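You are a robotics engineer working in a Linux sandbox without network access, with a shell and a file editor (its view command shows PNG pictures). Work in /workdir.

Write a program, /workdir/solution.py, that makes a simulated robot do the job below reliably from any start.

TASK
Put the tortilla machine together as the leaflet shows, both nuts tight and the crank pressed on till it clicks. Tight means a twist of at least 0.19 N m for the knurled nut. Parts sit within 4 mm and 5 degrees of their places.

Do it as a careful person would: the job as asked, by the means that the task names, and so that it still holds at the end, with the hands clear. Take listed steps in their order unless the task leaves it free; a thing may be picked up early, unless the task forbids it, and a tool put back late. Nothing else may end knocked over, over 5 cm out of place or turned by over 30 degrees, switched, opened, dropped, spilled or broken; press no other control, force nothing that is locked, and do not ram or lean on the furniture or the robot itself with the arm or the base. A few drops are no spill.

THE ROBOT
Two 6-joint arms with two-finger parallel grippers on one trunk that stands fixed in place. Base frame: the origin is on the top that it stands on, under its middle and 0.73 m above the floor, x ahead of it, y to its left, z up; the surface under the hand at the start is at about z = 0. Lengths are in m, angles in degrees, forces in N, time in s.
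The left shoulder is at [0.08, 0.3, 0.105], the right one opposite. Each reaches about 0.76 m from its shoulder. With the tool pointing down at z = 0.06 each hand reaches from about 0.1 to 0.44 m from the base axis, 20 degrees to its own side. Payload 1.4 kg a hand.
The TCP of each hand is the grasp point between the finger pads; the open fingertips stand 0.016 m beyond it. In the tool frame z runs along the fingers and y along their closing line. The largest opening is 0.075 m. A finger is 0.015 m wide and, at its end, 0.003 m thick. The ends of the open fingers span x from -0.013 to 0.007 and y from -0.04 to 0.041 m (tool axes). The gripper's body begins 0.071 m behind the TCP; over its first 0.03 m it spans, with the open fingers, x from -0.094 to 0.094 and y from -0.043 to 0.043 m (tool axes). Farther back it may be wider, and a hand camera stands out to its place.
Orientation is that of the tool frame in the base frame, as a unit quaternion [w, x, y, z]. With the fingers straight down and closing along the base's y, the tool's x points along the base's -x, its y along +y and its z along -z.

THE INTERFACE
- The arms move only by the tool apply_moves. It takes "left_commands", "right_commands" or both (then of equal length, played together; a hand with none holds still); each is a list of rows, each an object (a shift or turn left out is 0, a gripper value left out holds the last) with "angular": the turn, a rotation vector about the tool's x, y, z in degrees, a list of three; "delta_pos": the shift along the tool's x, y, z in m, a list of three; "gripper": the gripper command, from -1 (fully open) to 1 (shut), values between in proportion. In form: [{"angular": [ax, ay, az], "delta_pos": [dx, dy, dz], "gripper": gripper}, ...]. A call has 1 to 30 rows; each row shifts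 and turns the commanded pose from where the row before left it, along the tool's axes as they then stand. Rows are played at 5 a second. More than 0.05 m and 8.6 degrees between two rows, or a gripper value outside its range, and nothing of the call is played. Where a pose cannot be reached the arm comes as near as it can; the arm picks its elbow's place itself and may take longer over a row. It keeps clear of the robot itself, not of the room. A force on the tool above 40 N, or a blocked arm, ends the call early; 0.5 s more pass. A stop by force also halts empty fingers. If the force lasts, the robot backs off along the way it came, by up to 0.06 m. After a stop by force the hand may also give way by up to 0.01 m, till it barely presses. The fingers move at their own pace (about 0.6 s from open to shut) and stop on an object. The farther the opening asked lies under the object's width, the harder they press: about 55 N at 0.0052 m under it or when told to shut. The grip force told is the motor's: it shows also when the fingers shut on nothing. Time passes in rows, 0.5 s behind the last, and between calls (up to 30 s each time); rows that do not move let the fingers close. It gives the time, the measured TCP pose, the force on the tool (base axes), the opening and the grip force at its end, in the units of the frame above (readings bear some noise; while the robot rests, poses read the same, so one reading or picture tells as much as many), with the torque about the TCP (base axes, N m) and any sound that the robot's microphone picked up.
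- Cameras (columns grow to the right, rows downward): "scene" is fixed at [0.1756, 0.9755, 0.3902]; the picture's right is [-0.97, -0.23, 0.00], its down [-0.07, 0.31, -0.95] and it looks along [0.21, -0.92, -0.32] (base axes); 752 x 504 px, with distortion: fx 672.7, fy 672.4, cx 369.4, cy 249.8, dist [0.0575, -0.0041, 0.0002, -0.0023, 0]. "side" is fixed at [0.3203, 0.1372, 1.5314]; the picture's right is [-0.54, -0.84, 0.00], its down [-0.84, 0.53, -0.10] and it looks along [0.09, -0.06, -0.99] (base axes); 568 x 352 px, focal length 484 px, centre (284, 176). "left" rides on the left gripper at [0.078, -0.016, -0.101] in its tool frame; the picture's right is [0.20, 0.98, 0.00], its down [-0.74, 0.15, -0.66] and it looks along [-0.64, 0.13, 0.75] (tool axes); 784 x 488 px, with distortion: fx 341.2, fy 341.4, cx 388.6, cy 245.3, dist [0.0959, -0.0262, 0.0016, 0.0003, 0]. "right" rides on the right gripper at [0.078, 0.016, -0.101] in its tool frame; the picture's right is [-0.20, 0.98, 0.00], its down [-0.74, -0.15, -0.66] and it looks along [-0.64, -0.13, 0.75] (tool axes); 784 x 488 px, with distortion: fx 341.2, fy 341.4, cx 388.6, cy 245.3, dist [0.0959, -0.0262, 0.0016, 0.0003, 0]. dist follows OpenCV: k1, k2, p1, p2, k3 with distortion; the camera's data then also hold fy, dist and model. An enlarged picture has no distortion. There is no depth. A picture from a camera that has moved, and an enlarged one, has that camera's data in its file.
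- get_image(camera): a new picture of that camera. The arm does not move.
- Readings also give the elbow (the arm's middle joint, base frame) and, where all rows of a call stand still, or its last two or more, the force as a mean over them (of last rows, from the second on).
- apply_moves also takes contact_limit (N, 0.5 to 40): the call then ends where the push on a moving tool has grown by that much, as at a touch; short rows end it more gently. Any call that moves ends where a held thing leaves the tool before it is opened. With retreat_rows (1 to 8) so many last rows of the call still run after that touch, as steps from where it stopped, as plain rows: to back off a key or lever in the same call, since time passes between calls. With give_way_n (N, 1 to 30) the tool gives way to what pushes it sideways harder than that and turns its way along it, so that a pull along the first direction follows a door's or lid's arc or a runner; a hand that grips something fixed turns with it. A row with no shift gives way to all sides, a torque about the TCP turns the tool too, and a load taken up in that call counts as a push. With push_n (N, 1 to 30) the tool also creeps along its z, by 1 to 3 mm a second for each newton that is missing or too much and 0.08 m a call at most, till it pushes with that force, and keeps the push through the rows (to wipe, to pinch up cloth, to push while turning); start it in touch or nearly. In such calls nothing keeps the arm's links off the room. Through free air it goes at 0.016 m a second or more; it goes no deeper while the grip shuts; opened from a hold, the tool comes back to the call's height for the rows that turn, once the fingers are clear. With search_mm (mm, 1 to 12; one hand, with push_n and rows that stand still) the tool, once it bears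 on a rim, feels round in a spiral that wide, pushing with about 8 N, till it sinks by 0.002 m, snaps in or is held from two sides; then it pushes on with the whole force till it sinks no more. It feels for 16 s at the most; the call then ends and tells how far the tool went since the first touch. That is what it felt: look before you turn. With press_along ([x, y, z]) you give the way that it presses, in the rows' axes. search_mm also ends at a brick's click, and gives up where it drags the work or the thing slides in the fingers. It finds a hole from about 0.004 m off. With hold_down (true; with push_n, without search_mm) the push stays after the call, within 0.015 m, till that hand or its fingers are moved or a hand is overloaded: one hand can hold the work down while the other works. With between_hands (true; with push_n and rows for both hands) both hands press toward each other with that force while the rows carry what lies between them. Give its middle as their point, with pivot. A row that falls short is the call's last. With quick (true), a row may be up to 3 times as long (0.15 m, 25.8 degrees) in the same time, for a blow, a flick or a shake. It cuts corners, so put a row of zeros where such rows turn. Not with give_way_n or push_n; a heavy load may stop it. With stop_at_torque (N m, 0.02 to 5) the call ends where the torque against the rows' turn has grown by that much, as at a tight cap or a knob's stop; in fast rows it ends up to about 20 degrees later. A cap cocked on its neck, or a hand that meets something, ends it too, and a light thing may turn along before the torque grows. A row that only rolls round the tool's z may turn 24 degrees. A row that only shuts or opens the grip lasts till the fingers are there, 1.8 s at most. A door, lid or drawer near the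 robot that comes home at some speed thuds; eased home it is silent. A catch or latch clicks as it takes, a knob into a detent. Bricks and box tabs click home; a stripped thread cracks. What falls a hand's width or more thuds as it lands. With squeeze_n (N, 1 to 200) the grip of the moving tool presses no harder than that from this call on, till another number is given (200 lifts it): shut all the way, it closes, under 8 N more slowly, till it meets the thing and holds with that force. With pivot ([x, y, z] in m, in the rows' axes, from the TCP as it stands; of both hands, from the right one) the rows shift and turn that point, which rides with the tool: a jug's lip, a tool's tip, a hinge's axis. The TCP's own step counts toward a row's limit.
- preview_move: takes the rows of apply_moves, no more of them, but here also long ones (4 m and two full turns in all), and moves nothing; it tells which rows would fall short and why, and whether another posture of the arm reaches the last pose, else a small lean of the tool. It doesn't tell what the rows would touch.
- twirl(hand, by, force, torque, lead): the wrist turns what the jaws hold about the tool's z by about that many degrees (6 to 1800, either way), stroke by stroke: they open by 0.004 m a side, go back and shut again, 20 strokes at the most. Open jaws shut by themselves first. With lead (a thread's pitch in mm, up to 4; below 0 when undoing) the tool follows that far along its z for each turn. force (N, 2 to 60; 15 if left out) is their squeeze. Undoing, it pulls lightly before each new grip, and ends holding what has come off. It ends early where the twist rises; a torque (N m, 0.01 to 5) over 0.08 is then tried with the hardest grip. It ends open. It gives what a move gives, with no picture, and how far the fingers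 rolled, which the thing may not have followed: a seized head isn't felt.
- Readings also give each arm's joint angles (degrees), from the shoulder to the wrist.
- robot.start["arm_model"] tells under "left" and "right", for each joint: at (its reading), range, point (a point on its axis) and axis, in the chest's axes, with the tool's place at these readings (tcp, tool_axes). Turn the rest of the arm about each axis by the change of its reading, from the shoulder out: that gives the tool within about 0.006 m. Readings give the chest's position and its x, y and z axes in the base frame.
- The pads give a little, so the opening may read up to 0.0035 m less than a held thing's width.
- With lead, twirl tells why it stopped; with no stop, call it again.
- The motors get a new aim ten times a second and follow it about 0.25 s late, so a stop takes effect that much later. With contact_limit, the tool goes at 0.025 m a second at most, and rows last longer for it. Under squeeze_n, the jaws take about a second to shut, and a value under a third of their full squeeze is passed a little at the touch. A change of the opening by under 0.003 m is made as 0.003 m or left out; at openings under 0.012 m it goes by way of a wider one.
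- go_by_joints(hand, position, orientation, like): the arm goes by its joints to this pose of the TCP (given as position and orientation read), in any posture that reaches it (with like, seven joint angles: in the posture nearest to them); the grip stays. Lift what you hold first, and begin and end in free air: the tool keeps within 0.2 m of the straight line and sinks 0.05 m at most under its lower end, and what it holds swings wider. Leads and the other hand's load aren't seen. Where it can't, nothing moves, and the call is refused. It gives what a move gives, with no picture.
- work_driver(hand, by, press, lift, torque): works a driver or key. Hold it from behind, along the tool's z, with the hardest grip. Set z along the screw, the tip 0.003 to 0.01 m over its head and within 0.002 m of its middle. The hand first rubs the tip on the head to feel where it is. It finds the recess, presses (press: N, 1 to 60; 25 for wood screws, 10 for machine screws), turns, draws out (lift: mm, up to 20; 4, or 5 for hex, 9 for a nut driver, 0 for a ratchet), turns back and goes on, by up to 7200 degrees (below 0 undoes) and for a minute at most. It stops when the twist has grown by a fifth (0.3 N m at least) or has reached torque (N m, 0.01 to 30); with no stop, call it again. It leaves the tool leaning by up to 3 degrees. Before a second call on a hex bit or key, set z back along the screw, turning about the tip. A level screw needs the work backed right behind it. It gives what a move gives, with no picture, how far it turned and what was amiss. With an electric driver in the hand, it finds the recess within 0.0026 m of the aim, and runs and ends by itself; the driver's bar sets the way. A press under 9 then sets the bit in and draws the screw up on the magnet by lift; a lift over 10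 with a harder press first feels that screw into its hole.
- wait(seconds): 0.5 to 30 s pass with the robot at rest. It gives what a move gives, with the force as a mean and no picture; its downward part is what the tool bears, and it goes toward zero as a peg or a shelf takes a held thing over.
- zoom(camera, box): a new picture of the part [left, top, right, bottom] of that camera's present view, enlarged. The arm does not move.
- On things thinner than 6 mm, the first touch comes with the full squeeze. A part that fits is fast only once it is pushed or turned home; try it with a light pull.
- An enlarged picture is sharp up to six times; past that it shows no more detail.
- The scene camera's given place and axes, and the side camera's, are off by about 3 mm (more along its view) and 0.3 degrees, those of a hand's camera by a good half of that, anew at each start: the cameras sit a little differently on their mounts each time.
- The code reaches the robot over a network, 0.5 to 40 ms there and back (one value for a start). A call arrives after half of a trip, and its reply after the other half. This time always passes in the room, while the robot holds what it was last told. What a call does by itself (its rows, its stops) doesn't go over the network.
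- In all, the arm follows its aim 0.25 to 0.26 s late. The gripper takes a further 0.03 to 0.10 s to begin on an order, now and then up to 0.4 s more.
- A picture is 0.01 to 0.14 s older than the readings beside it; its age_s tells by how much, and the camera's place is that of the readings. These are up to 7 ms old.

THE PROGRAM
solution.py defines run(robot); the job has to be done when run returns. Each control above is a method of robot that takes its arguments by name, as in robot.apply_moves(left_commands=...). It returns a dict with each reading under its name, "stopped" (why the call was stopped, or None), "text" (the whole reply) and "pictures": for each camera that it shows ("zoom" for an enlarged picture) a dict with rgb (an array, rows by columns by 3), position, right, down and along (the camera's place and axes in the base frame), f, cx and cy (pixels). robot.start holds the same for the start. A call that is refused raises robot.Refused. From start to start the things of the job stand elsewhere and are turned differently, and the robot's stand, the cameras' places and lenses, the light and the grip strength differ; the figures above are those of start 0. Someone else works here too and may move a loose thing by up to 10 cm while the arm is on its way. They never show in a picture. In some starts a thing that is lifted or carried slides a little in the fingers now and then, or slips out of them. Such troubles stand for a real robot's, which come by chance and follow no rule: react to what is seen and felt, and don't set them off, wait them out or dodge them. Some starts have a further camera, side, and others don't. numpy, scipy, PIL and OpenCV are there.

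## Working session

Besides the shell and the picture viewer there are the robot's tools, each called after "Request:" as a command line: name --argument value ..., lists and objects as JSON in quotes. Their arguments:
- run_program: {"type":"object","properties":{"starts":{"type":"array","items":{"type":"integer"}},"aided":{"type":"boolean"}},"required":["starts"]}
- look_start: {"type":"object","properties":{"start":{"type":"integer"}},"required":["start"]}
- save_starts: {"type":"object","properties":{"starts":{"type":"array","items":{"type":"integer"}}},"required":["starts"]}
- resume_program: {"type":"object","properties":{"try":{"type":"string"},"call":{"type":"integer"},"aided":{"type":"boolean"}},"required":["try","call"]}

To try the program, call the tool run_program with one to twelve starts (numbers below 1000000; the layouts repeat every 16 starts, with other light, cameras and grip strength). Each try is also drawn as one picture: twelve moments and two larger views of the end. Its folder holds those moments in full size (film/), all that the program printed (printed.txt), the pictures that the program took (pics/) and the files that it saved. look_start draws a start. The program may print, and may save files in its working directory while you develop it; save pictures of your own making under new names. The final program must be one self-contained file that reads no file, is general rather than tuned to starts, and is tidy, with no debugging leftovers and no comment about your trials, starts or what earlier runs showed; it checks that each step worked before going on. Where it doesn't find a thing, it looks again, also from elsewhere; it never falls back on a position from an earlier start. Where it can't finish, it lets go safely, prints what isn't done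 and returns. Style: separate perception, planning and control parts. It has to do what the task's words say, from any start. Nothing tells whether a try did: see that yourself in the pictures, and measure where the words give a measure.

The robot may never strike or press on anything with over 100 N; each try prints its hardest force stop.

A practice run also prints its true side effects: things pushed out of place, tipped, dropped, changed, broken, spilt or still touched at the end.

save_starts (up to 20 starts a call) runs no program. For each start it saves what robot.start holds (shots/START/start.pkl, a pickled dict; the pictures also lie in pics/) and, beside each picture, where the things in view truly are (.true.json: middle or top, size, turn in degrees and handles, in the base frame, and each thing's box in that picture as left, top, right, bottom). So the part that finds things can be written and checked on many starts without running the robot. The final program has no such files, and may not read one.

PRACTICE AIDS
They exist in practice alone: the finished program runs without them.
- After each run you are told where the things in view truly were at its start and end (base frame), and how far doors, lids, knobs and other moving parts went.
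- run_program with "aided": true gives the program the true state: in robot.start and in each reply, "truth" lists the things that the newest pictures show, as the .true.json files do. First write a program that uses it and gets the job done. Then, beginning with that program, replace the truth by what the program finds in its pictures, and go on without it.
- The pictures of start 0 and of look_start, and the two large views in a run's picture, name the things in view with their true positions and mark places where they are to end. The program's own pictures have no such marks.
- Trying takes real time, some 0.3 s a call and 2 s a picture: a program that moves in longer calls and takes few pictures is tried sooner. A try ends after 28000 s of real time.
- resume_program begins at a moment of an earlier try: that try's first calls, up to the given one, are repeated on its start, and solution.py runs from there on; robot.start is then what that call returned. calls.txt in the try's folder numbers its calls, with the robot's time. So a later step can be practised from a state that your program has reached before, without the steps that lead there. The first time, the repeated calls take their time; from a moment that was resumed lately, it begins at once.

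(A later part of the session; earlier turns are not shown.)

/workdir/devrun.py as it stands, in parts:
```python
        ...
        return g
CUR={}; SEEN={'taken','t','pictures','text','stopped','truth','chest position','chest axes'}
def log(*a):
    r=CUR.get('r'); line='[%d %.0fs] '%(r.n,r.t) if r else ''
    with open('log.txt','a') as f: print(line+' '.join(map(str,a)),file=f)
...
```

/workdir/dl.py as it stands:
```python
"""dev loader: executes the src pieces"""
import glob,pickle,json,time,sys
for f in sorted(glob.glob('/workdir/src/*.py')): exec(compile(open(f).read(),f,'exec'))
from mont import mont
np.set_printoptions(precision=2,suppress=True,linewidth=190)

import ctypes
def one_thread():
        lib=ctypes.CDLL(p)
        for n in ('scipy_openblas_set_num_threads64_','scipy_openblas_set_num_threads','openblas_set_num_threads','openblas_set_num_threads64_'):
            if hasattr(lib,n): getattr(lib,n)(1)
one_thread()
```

Request:
run_program --starts '[3,6,8]'

```text
start 3: the program ran to its end; ended at 623 s after 409 calls; force stops 1, the hardest at 104 N; side effects: none; picture: runs/020_start3/film.png
truly, at the start (base frame, m): tortilla machine frame middle [0.325, 0.095, 0.062], turned -90.0 degrees; white roller middle [0.379, 0.415, 0.035], turned -179.0 degrees; blue roller middle [0.299, 0.425, 0.035], turned -179.0 degrees; bearing bar middle [0.437, 0.335, 0.022], turned 5.0 degrees; bearing bar middle [0.447, 0.251, 0.022], turned -89.0 degrees; gear guard middle [0.473, 0.449, 0.058], turned 1.0 degrees; dough hopper middle [0.446, -0.174, 0.034], turned -87.0 degrees; hopper lid middle [0.472, -0.38, 0.025], turned -22.0 degrees; tortilla slide middle [0.319, -0.174, 0.023], turned -87.0 degrees; knurled nut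 middle [0.352, 0.262, 0.016], turned -89.0 degrees; knurled nut middle [0.296, 0.261, 0.016], turned -89.0 degrees; machine crank middle [0.33, -0.331, 0.018], turned 3.0 degrees; parts board middle [0.38, -0.246, 0.004], turned -87.0 degrees; parts board middle [0.385, 0.377, 0.02], turned -89.0 degrees; tortilla machine leaflet middle [0.625, 0.35, 0.133], turned -90.0 degrees; pot cloth middle [0.656, -0.384, 0.222], its own corners [[0.739, -0.302, 0.134], [0.563, -0.432, 0.12], [0.57, -0.462, 0.143], [0.751, -0.327, 0.127]], 14% lying open
truly, at the end (base frame, m): tortilla machine frame middle [0.325, 0.095, 0.062], turned -90.0 degrees; white roller middle [0.349, 0.077, 0.08], turned -179.0 degrees; blue roller middle [0.302, 0.086, 0.08], turned -180.0 degrees; bearing bar middle [0.324, 0.015, 0.1], turned 90.0 degrees; bearing bar middle [0.325, 0.151, 0.1], turned -90.0 degrees; gear guard middle [0.473, 0.449, 0.058], turned 1.0 degrees; dough hopper middle [0.324, 0.083, 0.132], turned -90.0 degrees; hopper lid middle [0.323, 0.082, 0.168], turned 90.0 degrees; tortilla slide middle [0.321, 0.084, 0.027], turned -90.0 degrees; knurled nut middle [0.352, 0.262, 0.016], turned -89.0 degrees; knurled nut middle [0.296, 0.261, 0.016], turned -89.0 degrees; machine crank middle [0.336, -0.078, 0.014], turned 62.0 degrees; parts board middle [0.385, 0.377, 0.02], turned -89.0 degrees; parts board middle [0.38, -0.247, 0.004], turned -87.0 degrees; tortilla machine leaflet middle [0.625, 0.35, 0.133], turned -90.0 degrees
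truly, parts that move: second towel arm turns from 0 (shut) to 122 (open) degrees: 77 at the start, 75.1 to 79.3 on the way, 75.1 at the end; lowest towel arm turns from 0 (shut) to 122 (open) degrees: 42 at the start, 39.9 to 42 on the way, 39.9 at the end
crank: the crank is not where it was
crank: the right hand was stopped (stopped in row 6 (right hand): the force on the tool passed its limit at 104 N (the readings are from after the stop); the commanded pose is now the measured one)
crank: the crank is not where it was
crank: the crank cannot be gripped where it lies

start 6: the program ran to its end; ended at 650 s after 422 calls; force stops 0; side effects: none; picture: runs/020_start6/film.png
truly, at the start (base frame, m): tortilla machine frame middle [0.325, -0.055, 0.062], turned -90.0 degrees; white roller middle [0.375, 0.253, 0.035], turned -180.0 degrees; blue roller middle [0.295, 0.264, 0.035], turned -180.0 degrees; bearing bar middle [0.44, 0.14, 0.022], turned -90.0 degrees; bearing bar middle [0.463, 0.06, 0.018], turned -37.0 degrees; gear guard middle [0.469, 0.285, 0.058], turned 0.0 degrees; dough hopper middle [0.509, -0.26, 0.033], turned 93.0 degrees; hopper lid middle [0.488, -0.516, 0.025], turned 171.0 degrees; tortilla slide middle [0.353, -0.321, 0.023], turned -82.0 degrees; knurled nut middle [0.428, 0.274, 0.016], turned 168.0 degrees; knurled nut middle [0.289, 0.1, 0.016], turned -90.0 degrees; machine crank middle [0.378, -0.478, 0.018], turned 8.0 degrees; parts board middle [0.38, 0.215, 0.02], turned -90.0 degrees; parts board middle [0.42, -0.388, 0.004], turned -82.0 degrees; tortilla machine leaflet middle [0.623, 0.184, 0.133], turned -90.0 degrees; glass cloth middle [0.665, -0.292, 0.151], its own corners [[0.763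, -0.355, 0.049], [0.587, -0.217, 0.047], [0.576, -0.229, 0.05], [0.745, -0.37, 0.05]], 13% lying open
truly, at the end (base frame, m): tortilla machine frame middle [0.325, -0.055, 0.062], turned -90.0 degrees; white roller middle [0.348, -0.074, 0.08], turned 180.0 degrees; blue roller middle [0.301, -0.062, 0.08], turned -180.0 degrees; bearing bar middle [0.326, -0.135, 0.1], turned -90.0 degrees; bearing bar middle [0.325, 0.001, 0.1], turned 90.0 degrees; gear guard middle [0.471, 0.285, 0.057], turned 0.0 degrees; dough hopper middle [0.326, -0.066, 0.132], turned 90.0 degrees; hopper lid middle [0.327, -0.066, 0.168], turned -90.0 degrees; tortilla slide middle [0.321, -0.068, 0.027], turned -90.0 degrees; knurled nut middle [0.429, 0.274, 0.016], turned 168.0 degrees; knurled nut middle [0.289, 0.1, 0.016], turned -90.0 degrees; machine crank middle [0.323, -0.195, 0.01], turned -11.0 degrees; parts board middle [0.381, 0.215, 0.02], turned -90.0 degrees; parts board middle [0.42, -0.388, 0.004], turned -82.0 degrees; glass cloth middle [0.665, -0.292, 0.151], its own corners [[0.763, -0.355, 0.049], [0.587, -0.217, 0.047], [0.576, -0.229, 0.05], [0.745, -0.37, 0.05]], 13% lying open; second towel arm middle [0.68, -0.335, 0.28], turned to 50.6 degrees (shut 0.0, open 122.0)
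truly, parts that move: second towel arm turns from 0 (shut) to 122 (open) degrees: 77 at the start, 50.6 to 89.6 on the way, 50.6 at the end; lowest towel arm turns from 0 (shut) to 122 (open) degrees: 42 at the start, 42 to 42 on the way, 42 at the end
crank: the crank is not where it was
crank: the crank cannot be gripped where it lies
crank: the crank cannot be gripped where it lies
crank: the crank cannot be gripped where it lies

start 8: the program did not end by itself; ended at 44 s after 34 calls; force stops 0; side effects: none; picture: runs/020_start8/film.png
truly, at the start (base frame, m): tortilla machine frame middle [0.325, 0.045, 0.062], turned -90.0 degrees; white roller middle [0.375, 0.353, 0.035], turned -180.0 degrees; blue roller middle [0.295, 0.364, 0.035], turned -180.0 degrees; bearing bar middle [0.44, 0.24, 0.022], turned -90.0 degrees; bearing bar middle [0.44, 0.188, 0.022], turned -90.0 degrees; gear guard middle [0.469, 0.385, 0.058], turned 0.0 degrees; dough hopper middle [0.475, -0.177, 0.034], turned -95.0 degrees; hopper lid middle [0.506, -0.371, 0.025], turned -35.0 degrees; tortilla slide middle [0.349, -0.159, 0.023], turned -95.0 degrees; knurled nut middle [0.345, 0.2, 0.016], turned -90.0 degrees; knurled nut middle [0.289, 0.2, 0.016], turned -90.0 degrees; machine crank middle [0.338, -0.316, 0.018], turned -5.0 degrees; parts board middle [0.38, 0.315, 0.02], turned -90.0 degrees; parts board middle [0.399, -0.239, 0.004], turned -95.0 degrees; tortilla machine leaflet middle [0.625, 0.3, 0.133], turned -90.0 degrees; glass cloth middle [0.665, -0.192, 0.151], its own corners [[0.763, -0.255, 0.049], [0.587, -0.117, 0.047], [0.576, -0.129, 0.05], [0.745, -0.27, 0.05]], 13% lying open
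truly, at the end (base frame, m): tortilla machine frame middle [0.325, 0.045, 0.062], turned -90.0 degrees; white roller middle [0.375, 0.353, 0.035], turned -180.0 degrees; blue roller middle [0.295, 0.364, 0.035], turned -180.0 degrees; bearing bar middle [0.44, 0.24, 0.022], turned -90.0 degrees; bearing bar middle [0.44, 0.188, 0.022], turned -90.0 degrees; gear guard middle [0.469, 0.385, 0.058], turned 0.0 degrees; dough hopper middle [0.475, -0.177, 0.034], turned -95.0 degrees; hopper lid middle [0.506, -0.371, 0.025], turned -35.0 degrees; tortilla slide middle [0.349, -0.159, 0.023], turned -95.0 degrees; knurled nut middle [0.345, 0.2, 0.016], turned -90.0 degrees; knurled nut middle [0.289, 0.2, 0.016], turned -90.0 degrees; machine crank middle [0.338, -0.316, 0.018], turned -5.0 degrees; parts board middle [0.38, 0.315, 0.02], turned -90.0 degrees; parts board middle [0.399, -0.239, 0.004], turned -95.0 degrees; tortilla machine leaflet middle [0.625, 0.3, 0.133], turned -90.0 degrees; pot cloth middle [0.656, -0.434, 0.222], its own corners [[0.739, -0.352, 0.134], [0.563, -0.482, 0.12], [0.57, -0.512, 0.143], [0.751, -0.377, 0.127]], 14% lying open
truly, parts that move: second towel arm turns from 0 (shut) to 122 (open) degrees: 77 at the start, 77 to 77 on the way, 77 at the end
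```

```bash
cd /workdir && tail -5 runs/020_start8/printed.txt; cat runs/020_start8/log.txt | tail -3; for s in 3 6; do grep "checkpoint\|PRINT\|STOP\|SOUND\|KEY\|straighten\|lookout" runs/020_start$s/log.txt | cut -c1-190; ls -l --time-style=+%T runs/020_start$s/st | awk '{printf "%s %s; ",$6,$7}'; echo; done; free -m; dmesg 2>/dev/null | tail -3
```

```text
[34 44s] == checkpoint survey cpu 53 mem 1865
[59 108s] == checkpoint white roller done cpu 57 mem 1865
[87 151s] == checkpoint blue roller done cpu 62 mem 1865
[113 190s] == checkpoint bearing bar done cpu 67 mem 1865
[113 190s] straighten from 0.4 (-0.8 -68.1 86.8|-0.7 1.3 -179.6)
[130 220s] straightened 0.8 (-0.6 -69.3 86.2|0.0 0.7 179.8)
[130 220s] == checkpoint straight cpu 69 mem 1865
[156 255s] == checkpoint bearing bar done cpu 73 mem 1865
[156 255s] straighten from 0.8 (-1.2 68.1 88.4|0.8 1.0 -0.2)
[170 273s] straightened 0.8 (-0.0 68.1 86.8|0.5 0.2 0.3)
[170 273s] == checkpoint straight cpu 74 mem 1865
[179 288s] KEY the right forearm leant on something, up to 11 N 
[181 295s] KEY the right forearm leant on something, up to 11 N 
[198 320s]  lookout True [ 0. -8. 92. 83. 75. 30.]
[218 341s] == checkpoint hopper done cpu 81 mem 1865
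[249 391s] == checkpoint lid done cpu 85 mem 1865
[286 447s]  lookout True [-19. -19. 110.  85.  75.   1.]
[332 507s] == checkpoint slide done cpu 95 mem 1865
[355 540s] KEY the right forearm leant on something, up to 6 N 
[356 540s] PRINT crank: the crank is not where it was
[357 547s] KEY the right forearm leant on something, up to 17 N 
[361 556s] KEY the right forearm leant on something, up to 11 N 
[363 558s] KEY the right forearm leant on something, up to 18 N 
[365 560s] STOP apply_moves stopped in row 6 (right hand): the force on the tool passed its limit at 104 N (the readings are from after the stop); the commanded pose is now the measured one
[365 560s] KEY the right forearm leant on something, up to 22 N 
[365 560s] KEY stops so far 1, the hardest at 104 N
[365 560s] KEY stopped in row 6 (right hand) the force on the tool passed its limit at 104 N (the readings are from after the stop); the commanded pose is now the measured one
[365 560s] PRINT crank: the right hand was stopped (stopped in row 6 (right hand): the force on the tool passed its limit at 104 N (the readings are from after the stop); the commanded pose 
[366 561s] KEY stops so far 1, the hardest at 104 N
[368 564s] KEY the right forearm leant on something, up to 17 N 
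[368 564s] KEY stops so far 1, the hardest at 104 N
[370 566s] KEY the right forearm leant on something, up to 12 N 
[370 566s] KEY stops so far 1, the hardest at 104 N
[372 568s] KEY the right forearm leant on something, up to 14 N 
[372 568s] KEY stops so far 1, the hardest at 104 N
[374 569s] KEY the right forearm leant on something, up to 11 N 
[374 569s] KEY stops so far 1, the hardest at 104 N
[375 571s] KEY stops so far 1, the hardest at 104 N
[376 572s] KEY stops so far 1, the hardest at 104 N
[377 574s] KEY stops so far 1, the hardest at 104 N
[378 575s] KEY stops so far 1, the hardest at 104 N
[379 577s] KEY stops so far 1, the hardest at 104 N
[381 582s] KEY stops so far 1, the hardest at 104 N
[383 583s] KEY stops so far 1, the hardest at 104 N
[384 585s] KEY stops so far 1, the hardest at 104 N
[385 587s] KEY stops so far 1, the hardest at 104 N
[387 590s] KEY stops so far 1, the hardest at 104 N
[388 592s] KEY stops so far 1, the hardest at 104 N
[390 594s] KEY stops so far 1, the hardest at 104 N
[391 596s] KEY stops so far 1, the hardest at 104 N
[393 597s] KEY stops so far 1, the hardest at 104 N
[394 598s] KEY stops so far 1, the hardest at 104 N
[395 599s] KEY stops so far 1, the hardest at 104 N
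[396 600s] KEY stops so far 1, the hardest at 104 N
[397 601s] KEY stops so far 1, the hardest at 104 N
[399 602s] KEY stops so far 1, the hardest at 104 N
[400 604s] KEY stops so far 1, the hardest at 104 N
[401 604s] PRINT crank: the crank is not where it was
[402 609s] KEY stops so far 1, the hardest at 104 N
[403 613s] KEY stops so far 1, the hardest at 104 N
[405 617s] KEY stops so far 1, the hardest at 104 N
[406 621s] KEY stops so far 1, the hardest at 104 N
[408 623s] KEY stops so far 1, the hardest at 104 N
[409 623s] PRINT crank: the crank cannot be gripped where it lies
[409 623s] == checkpoint crank FAILED cpu 111 mem 1865
 ; 09:40:39 113.pkl; 09:41:27 130.pkl; 09:42:41 156.pkl; 09:43:14 170.pkl; 09:46:15 218.pkl; 09:48:17 249.pkl; 09:52:41 332.pkl; 09:36:09 34.pkl; 09:56:50 409.pkl; 09:37:54 59.pkl; 09:39:22 87.pkl; 
[34 45s] == checkpoint survey cpu 54 mem 1865
[67 122s] == checkpoint white roller done cpu 59 mem 1865
[97 170s]  lookout True [-20. -19. 110.  85.  75. -30.]
[121 195s] == checkpoint blue roller done cpu 68 mem 1865
[148 234s] == checkpoint bearing bar done cpu 72 mem 1865
[148 234s] straighten from 0.6 (-0.9 -68.4 86.7|1.1 0.1 -0.1)
[165 265s] straightened 0.8 (-0.9 -68.7 86.1|-0.6 0.1 1.1)
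[165 265s] == checkpoint straight cpu 74 mem 1865
[196 306s] == checkpoint bearing bar done cpu 79 mem 1865
[196 306s] straighten from 1.0 (-0.8 70.4 87.7|-0.4 4.2 -179.7)
[213 336s] straightened 1.4 (0.2 67.7 86.2|0.1 -0.5 -178.8)
[213 336s] == checkpoint straight cpu 81 mem 1865
[237 372s] == checkpoint hopper done cpu 85 mem 1865
[264 411s] == checkpoint lid done cpu 89 mem 1865
[296 462s]  lookout True [ 30. -19. 110.  85.  75.  60.]
[353 537s] == checkpoint slide done cpu 99 mem 1865
[418 644s] PRINT crank: the crank is not where it was
[422 650s] PRINT crank: the crank cannot be gripped where it lies
[422 650s] PRINT crank: the crank cannot be gripped where it lies
[422 650s] PRINT crank: the crank cannot be gripped where it lies
[422 650s] == checkpoint crank FAILED cpu 121 mem 1865
 ; 09:41:11 121.pkl; 09:42:38 148.pkl; 09:43:30 165.pkl; 09:45:05 196.pkl; 09:45:51 213.pkl; 09:47:09 237.pkl; 09:48:33 264.pkl; 09:36:08 34.pkl; 09:53:55 353.pkl; 09:57:40 422.pkl; 09:38:28 67.pkl; 
               total        used        free      shared  buff/cache   available
Mem:            3984         264        3810          13          69        3720
Swap:              0           0           0cat: runs/020_start8/log.txt: No such file or directory
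```

View /workdir/runs/020_start3/film.png

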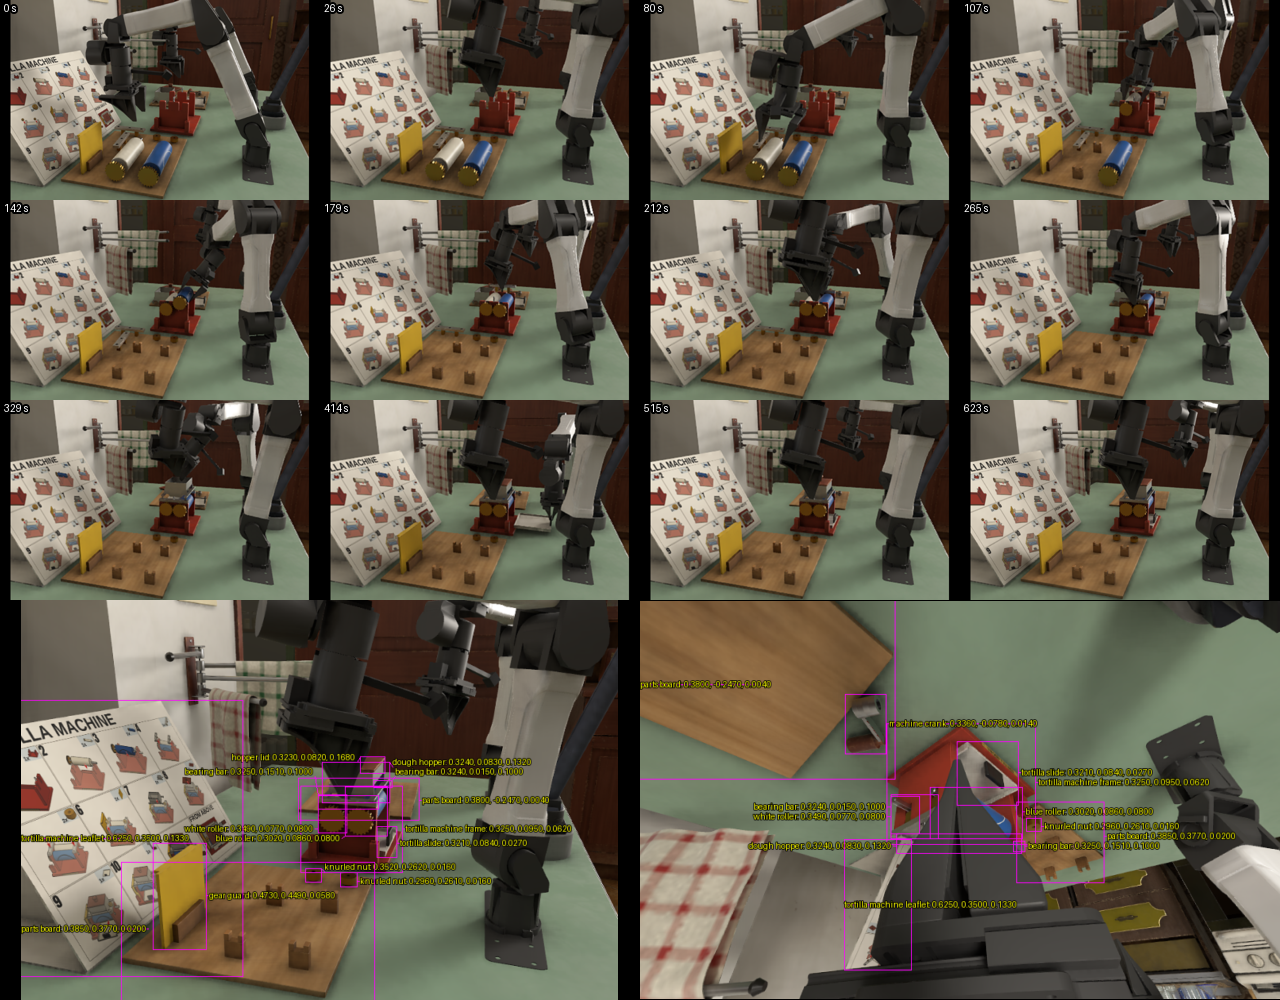

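```bash
cd /workdir && sed -i "s/SEEN={'taken',/SEEN={'stops so far','taken',/" devrun.py && cat > lg.sh <<'E'
#!/bin/bash
# lg.sh run from to
grep -v "stops so far\|KEY taken" runs/$1*/log.txt | awk -F'[][ ]' -v a=$2 -v b=$3 '$2>=a && $2<=b' | sed 's/ merit / m/; s/ moved / mv/; s/ frame / f/; s/ s([^)]*)//' | cut -c1-${4:-170}
E
chmod +x lg.sh; ./lg.sh 020_start3 171 366; grep -n "" runs/020_start3/calls.txt | sed -n '352,367p' | cut -c1-150
```

```text
[173 280s]  look r hopper m0.69  mv(0.0 0.0 0.3|-0.1 -0.1 0.0) at (121.5 -259.5 7.8|-0.1 -0.3 3.0) f-0.00
[175 282s]  look r hopper m0.79  mv(0.0 -0.0 0.2|-0.1 -0.1 0.0) at (121.6 -259.5 8.0|-0.2 -0.3 3.0) f-0.00
[175 282s] approach hopper right c1.9 rel0.0 w3.0 (-5.7 -49.5 47.7|0.0 140.0 0.0)
[178 287s]  fingers r 0.0 -> 2.4 F 59.1
[179 288s] KEY the right forearm leant on something, up to 11 N 
[180 288s]  look r hopper m0.79  mv(-1.5 1.4 0.2|0.3 0.1 -0.0) at (97.8 -261.3 13.2|-0.4 4.8 2.7) f-0.00
[181 295s] KEY the right forearm leant on something, up to 11 N 
[182 295s]  look r hopper m0.76  mv(2.3 -0.1 -3.5|-0.0 -0.5 0.6) at (15.2 0.0 142.3|0.1 -4.4 0.3) f-0.22
[186 300s]  look r hopper m0.80  mv(0.8 -1.0 -1.1|0.1 -0.2 -0.1) at (0.2 -1.9 115.8|0.2 -0.3 -0.2) f-0.12
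[189 305s]  look r hopper m0.81  mv(-0.0 -0.3 -0.9|-0.0 0.1 0.0) at (-0.4 -0.6 115.1|-0.1 0.2 -0.4) f-0.18
[191 307s]  lower 11.5->-1.0: 9.7 [1. 2. 2.]
[194 316s]  wiggle False
[196 317s]  look r hopper m0.80  mv(-0.1 0.2 -0.6|-0.0 0.1 0.1) at (2.6 -0.2 114.1|0.4 -0.6 -0.5) f-0.18
[198 320s]  lookout True [ 0. -8. 92. 83. 75. 30.]
[201 324s]  look r hopper m0.80  mv(-0.4 -0.4 -0.2|-0.1 0.1 0.0) at (0.2 -1.5 117.5|-0.2 0.1 -0.2) f-0.22
[202 324s]  look l hopper m0.76  mv(-3.7 -1.3 -1.7|-0.1 0.2 0.2) at (-3.5 -2.8 115.8|-0.3 0.3 0.1) f0.74
[205 329s]  look r hopper m0.80  mv(-2.8 0.9 1.2|0.2 0.1 -0.1) at (-2.8 1.2 115.6|0.0 0.1 -0.7) f0.52
[206 329s]  look l hopper m0.81  mv(1.1 -0.5 -0.0|0.0 -0.3 -0.0) at (-1.8 0.6 115.5|0.0 -0.2 -0.8) f0.55
[209 334s]  look r hopper m0.80  mv(-0.6 0.5 -0.0|0.1 0.2 -0.1) at (-0.3 0.6 119.3|0.1 -0.0 -0.5) f0.48
[210 334s]  look l hopper m0.78  mv(0.6 -0.6 -0.3|-0.1 -0.2 0.1) at (0.3 0.0 119.0|0.1 -0.3 -0.4) f0.58
[213 337s]  lower 11.5->-1.0: 0.7 [1. 3. 0.]
[215 338s]  look r hopper m0.79  mv(-1.1 1.0 0.7|0.1 0.2 -0.1) at (-1.3 0.7 106.0|0.2 0.1 -0.3) f0.52
[218 341s]  look r hopper m0.76  mv(-0.9 0.5 0.4|0.1 -0.3 0.4) at (-2.2 1.1 106.3|0.3 -0.2 0.1) f0.41
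[218 341s] == checkpoint hopper done cpu 81 mem 1865
[221 350s]  look r lid m0.69  mv(-1.5 -0.9 -0.1|0.0 0.1 -0.3) at (148.2 -465.9 10.1|-0.5 -0.3 68.4) f-0.00
[223 352s]  look r lid m0.67  mv(0.0 0.1 0.0|0.0 0.0 -0.0) at (148.1 -465.9 10.1|-0.5 -0.3 68.4) f-0.00
[223 352s] approach lid right c1.7 rel0.0 w25.4 (-1.3 6.2 34.0|91.5 113.0 -33.3)
[227 358s]  fingers r 0.0 -> 24.1 F 59.0
[229 360s]  look r lid m0.69  mv(-0.2 1.0 0.3|0.4 -0.2 -0.2) at (145.7 -467.1 38.5|-0.4 -0.1 68.2) f-0.00
[231 367s]  look r lid m0.69  mv(-0.0 0.2 0.1|0.0 -0.1 -0.0) at (-2.3 -0.6 168.7|0.5 -0.5 -179.7) f-0.00
[235 372s]  look r lid m0.69  mv(1.6 -1.0 -2.6|-0.2 -0.1 0.1) at (-3.2 1.3 156.3|-0.1 0.1 -179.8) f-0.00
[237 374s]  look r lid m0.68  mv(-0.0 0.2 -0.0|-0.0 -0.1 -0.0) at (-2.7 0.3 159.3|0.1 -0.4 -179.7) f-0.00
[239 377s]  lower 11.0->-1.0: 7.4 [2. 0. 2.]
[242 386s]  wiggle True
[244 387s]  lower 5.4->-1.0: 1.0 [1. 2. 1.]
[246 388s]  look r lid m0.69  mv(2.8 -0.5 0.4|0.0 -0.3 -0.1) at (-2.6 2.1 149.9|-0.5 -0.3 179.9) f-0.00
[249 391s]  look r lid m0.68  mv(0.6 1.0 0.5|-0.1 -0.2 0.2) at (-3.1 1.1 150.4|0.2 0.5 -179.9) f-0.36
[249 391s] == checkpoint lid done cpu 85 mem 1865
[251 396s]  look r slide m0.83  mv(-2.6 1.5 -0.3|0.0 0.1 1.5) at (-5.9 -256.5 11.6|-0.1 -0.3 4.6) f-0.00
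[253 398s]  look r slide m0.81  mv(-0.3 1.2 -1.2|-0.1 0.4 0.0) at (-6.3 -255.4 10.4|-0.2 0.0 4.6) f-0.00
[253 398s] approach slide right c2.5 rel9.0 w5.8 (-59.0 -2.0 28.5|-127.3 127.3 0.0)
[257 405s]  fingers r 0.0 -> 5.4 F 59.0
[259 407s]  look r slide m0.80  mv(-0.3 1.2 0.1|0.2 -0.1 0.2) at (-6.4 -255.6 38.2|-0.2 0.1 5.0) f-0.00
[261 414s]  look r slide m0.74  mv(-2.3 -5.0 -8.5|-2.6 0.8 0.1) at (-130.8 -5.1 15.6|-2.6 -0.1 0.0) f0.60
[265 420s]  look r slide m0.72  mv(-1.4 -0.3 1.2|-0.1 0.1 -1.3) at (-121.2 -0.2 22.9|0.2 -0.0 -1.1) f0.64
[268 424s]  look r slide m0.72  mv(-0.8 0.7 -0.3|-0.1 -0.0 -0.1) at (-118.5 -1.3 18.0|-0.3 0.0 -0.1) f0.63
[270 426s]  look r slide m0.72  mv(0.5 -0.6 0.3|-0.2 -0.1 -0.1) at (-117.3 -1.0 19.9|-0.4 0.0 -0.2) f0.61
[282 440s]  lower 68.0->8.0: 9.1 [-2. -1. -0.]
[284 441s]  look r slide m0.64  mv(0.1 -1.0 -0.8|0.5 0.3 0.6) at (-59.0 -1.8 14.6|0.7 0.2 0.6) f0.61
[286 447s]  lookout True [-19. -19. 110.  85.  75.   1.]
[289 451s]  look r slide m0.70  mv(-0.1 0.3 0.2|-0.0 0.1 -0.4) at (-118.8 0.2 20.5|0.0 0.3 -0.4) f0.62
[290 451s]  look l slide m0.00 NOT TAKEN mv(-0.0 0.0 0.0|0.0 0.0 -0.0) at (-118.8 0.2 20.5|0.0 0.3 -0.4) f0.52
[302 465s]  lower 68.0->8.0: 7.5 [-2. -2. -1.]
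[304 466s]  look r slide m0.65  mv(-0.3 -0.4 -0.3|0.1 0.4 0.4) at (-58.0 0.2 14.7|-0.0 0.3 0.5) f0.68
[307 470s]  look r slide m0.74  mv(-0.1 -0.1 0.2|0.2 -0.2 0.2) at (-58.1 0.1 13.8|0.2 0.1 0.7) f0.71
[310 483s]  look l slide m0.74  mv(2.4 0.3 4.1|-0.1 -1.1 0.2) at (-55.8 0.5 17.8|0.1 -1.0 1.0) f0.54
[312 485s]  look l slide m0.74  mv(0.2 0.4 0.3|0.2 -0.2 -0.2) at (-55.6 0.9 18.2|0.3 -1.1 0.7) f0.81
[314 487s]  look l slide m0.70  mv(-1.2 -0.1 -4.9|-0.1 1.2 -0.2) at (-56.7 0.8 13.2|0.2 0.0 0.6) f0.76
[314 487s] approach slide left c2.8 rel0.0 w0.0 (-74.4 -0.8 27.2|138.0 68.6 34.3)
[317 491s]  push 0.0 got -0.7 [-0. -1. -0.] [-0.5 -0.5  0.4 -0.6 -0.4 -0.7]
[318 492s]  push 5.1 got 4.4 [-1. -2. -2.] [-0.3 -0.3  0.3 -0.4 -0.1 -0.5]
[319 494s]  push 10.3 got 10.4 [ 0. -1. -0.] [ 0.1 -0.3  0.4 -0.5  0.3 -0.1]
[320 495s]  push 15.4 got 14.7 [-0. -1. -0.] [-0.1 -0.3  0.4 -0.5  0.2 -0.4]
[321 496s]  push 20.5 got 20.2 [-1. -2.  0.] [-0.  -0.1  0.4 -0.4  0.3 -0.2]
[322 497s]  push 25.6 got 25.6 [-1. -1. -1.] [-0.1  0.   0.2 -0.1  0.2 -0.2]
[323 498s]  push 30.8 got 30.4 [-1.  3.  1.] [-0.   0.2  0.3 -0.6  0.4 -0.1]
[324 499s]  push 35.9 got 35.1 [-1.  0. -3.] [-0.1  0.3  0.2 -0.6  0.3 -0.2]
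[325 500s]  push 41.0 got 41.1 [-2. -1. -0.] [ 0.1  0.1  0.3 -0.8  0.4 -0. ]
[326 502s]  push 46.2 got 45.9 [-2.  1. -1.] [-0.   0.   0.3 -0.8  0.4 -0.1]
[327 503s]  push 51.3 got 50.2 [-0. -0.  0.] [-0.2  0.1  0.2 -0.7  0.4 -0.2]
[328 504s]  push 56.4 got 51.3 [-2.  2. -0.] [-0.5  0.1 -0.  -1.1  1.4 -0.4]
[332 507s]  look l slide m0.75  mv(2.8 0.3 1.0|0.4 -0.8 -0.5) at (-3.9 1.1 14.2|0.6 -0.8 0.1) f0.44
[332 507s] == checkpoint slide done cpu 95 mem 1865
[336 519s]  look r crank m0.72  mv(1.0 2.7 0.4|0.1 -0.1 0.3) at (-21.8 -382.7 17.3|0.8 -1.3 3.2) f-0.00
[338 521s]  look r crank m0.71  mv(-0.1 -0.3 -0.6|-0.7 0.3 0.0) at (-21.9 -383.0 16.7|0.1 -1.1 3.2) f-0.00
[338 521s] approach crank right c4.7 rel0.0 w20.0 (52.2 -45.7 10.6|-116.4 -116.4 -20.5)
[341 525s]  fingers r 0.0 -> 19.0 F 58.7
[343 527s]  look r crank m0.74  mv(-0.8 -0.6 -0.8|-3.5 3.8 0.4) at (-22.7 -383.4 43.3|-3.5 2.8 3.6) f-0.00
[345 530s]  look r crank m0.79  mv(-0.3 -2.5 1.7|2.1 -0.6 -0.4) at (24.3 -120.2 82.2|1.8 14.5 -0.9) f0.81
[347 532s]  look r crank m0.80  mv(-0.0 0.0 0.6|0.9 -0.3 -0.0) at (24.6 -105.2 79.3|0.8 14.3 -0.0) f0.75
[351 536s]  lower 17.0->-1.0: 1.2 [-2. -1. -1.]
[353 537s]  look r crank m0.75  mv(-0.8 0.9 -0.6|0.5 -0.1 0.0) at (24.2 -89.3 80.5|0.4 14.8 -0.0) f0.60
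[355 540s] KEY the right forearm leant on something, up to 6 N 
[356 540s]  look r crank m0.05 NOT TAKEN mv(0.0 0.0 -0.1|-0.0 0.0 0.0) at (24.2 -89.3 80.5|0.4 14.9 -0.0) f0.67
[356 540s] PRINT crank: the crank is not where it was
[357 547s] KEY the right forearm leant on something, up to 17 N 
[361 556s] KEY the right forearm leant on something, up to 11 N 
[362 556s]  look r crank m0.78  mv(-3.5 2.6 6.0|0.4 1.2 0.1) at (6.6 -150.5 11.4|-0.3 0.0 71.0) f0.72
[363 558s] KEY the right forearm leant on something, up to 18 N 
[364 558s]  look r crank m0.79  mv(0.6 -0.2 -0.7|-0.1 0.0 -0.0) at (6.9 -150.0 10.7|-0.5 -0.0 71.0) f0.72
[365 560s] STOP apply_moves stopped in row 6 (right hand): the force on the tool passed its limit at 104 N (the readings are from after the stop); the commanded pose is n
[365 560s] KEY the right forearm leant on something, up to 22 N 
[365 560s] KEY stopped in row 6 (right hand) the force on the tool passed its limit at 104 N (the readings are from after the stop); the commanded pose is now the measure
[365 560s] PRINT crank: the right hand was stopped (stopped in row 6 (right hand): the force on the tool passed its limit at 104 N (the readings are from after the stop);
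352:352 536.9 s apply_moves
353:353 536.9 s get_image
354:354 538.7 s apply_moves
355:355 540.2 s apply_moves
356:356 540.3 s get_image
357:357 547.2 s apply_moves
358:358 547.2 s get_image
359:359 549.6 s apply_moves
360:360 549.6 s get_image
361:361 556.1 s apply_moves
362:362 556.1 s get_image
363:363 557.9 s apply_moves
364:364 557.9 s get_image
365:365 560.0 s apply_moves
366:366 561.3 s apply_moves
367:367 561.3 s get_image
```

```bash
cd /workdir; ls; wc -l src/*
```

```text
__pycache__
devrun.py
devtools.py
dl.py
dv.py
kin0.py
lg.sh
lib0.py
m_frame.py
m_grip.py
m_p1.py
m_p2.py
m_p3.py
m_roll.py
meas.py
mont.py
ovs.py
pics
runs
sheet.py
shots
solution.py
src
start0
t1.py
t10.py
t11.py
t12.py
t13.py
t14.py
t15.py
t16.py
t17.py
t18.py
t19.py
t2.py
t20.py
t3.py
t4.py
t5.py
t6.py
t7.py
t8.py
t9.py
tab.py
truth.py
v
   221 src/a_geom.py
   155 src/b_models.py
    96 src/c_kin.py
   291 src/d_vision.py
   173 src/e_world.py
   250 src/f_sight.py
   426 src/g_plan.py
   124 src/h_control.py
   440 src/i_job.py
  2176 total
```

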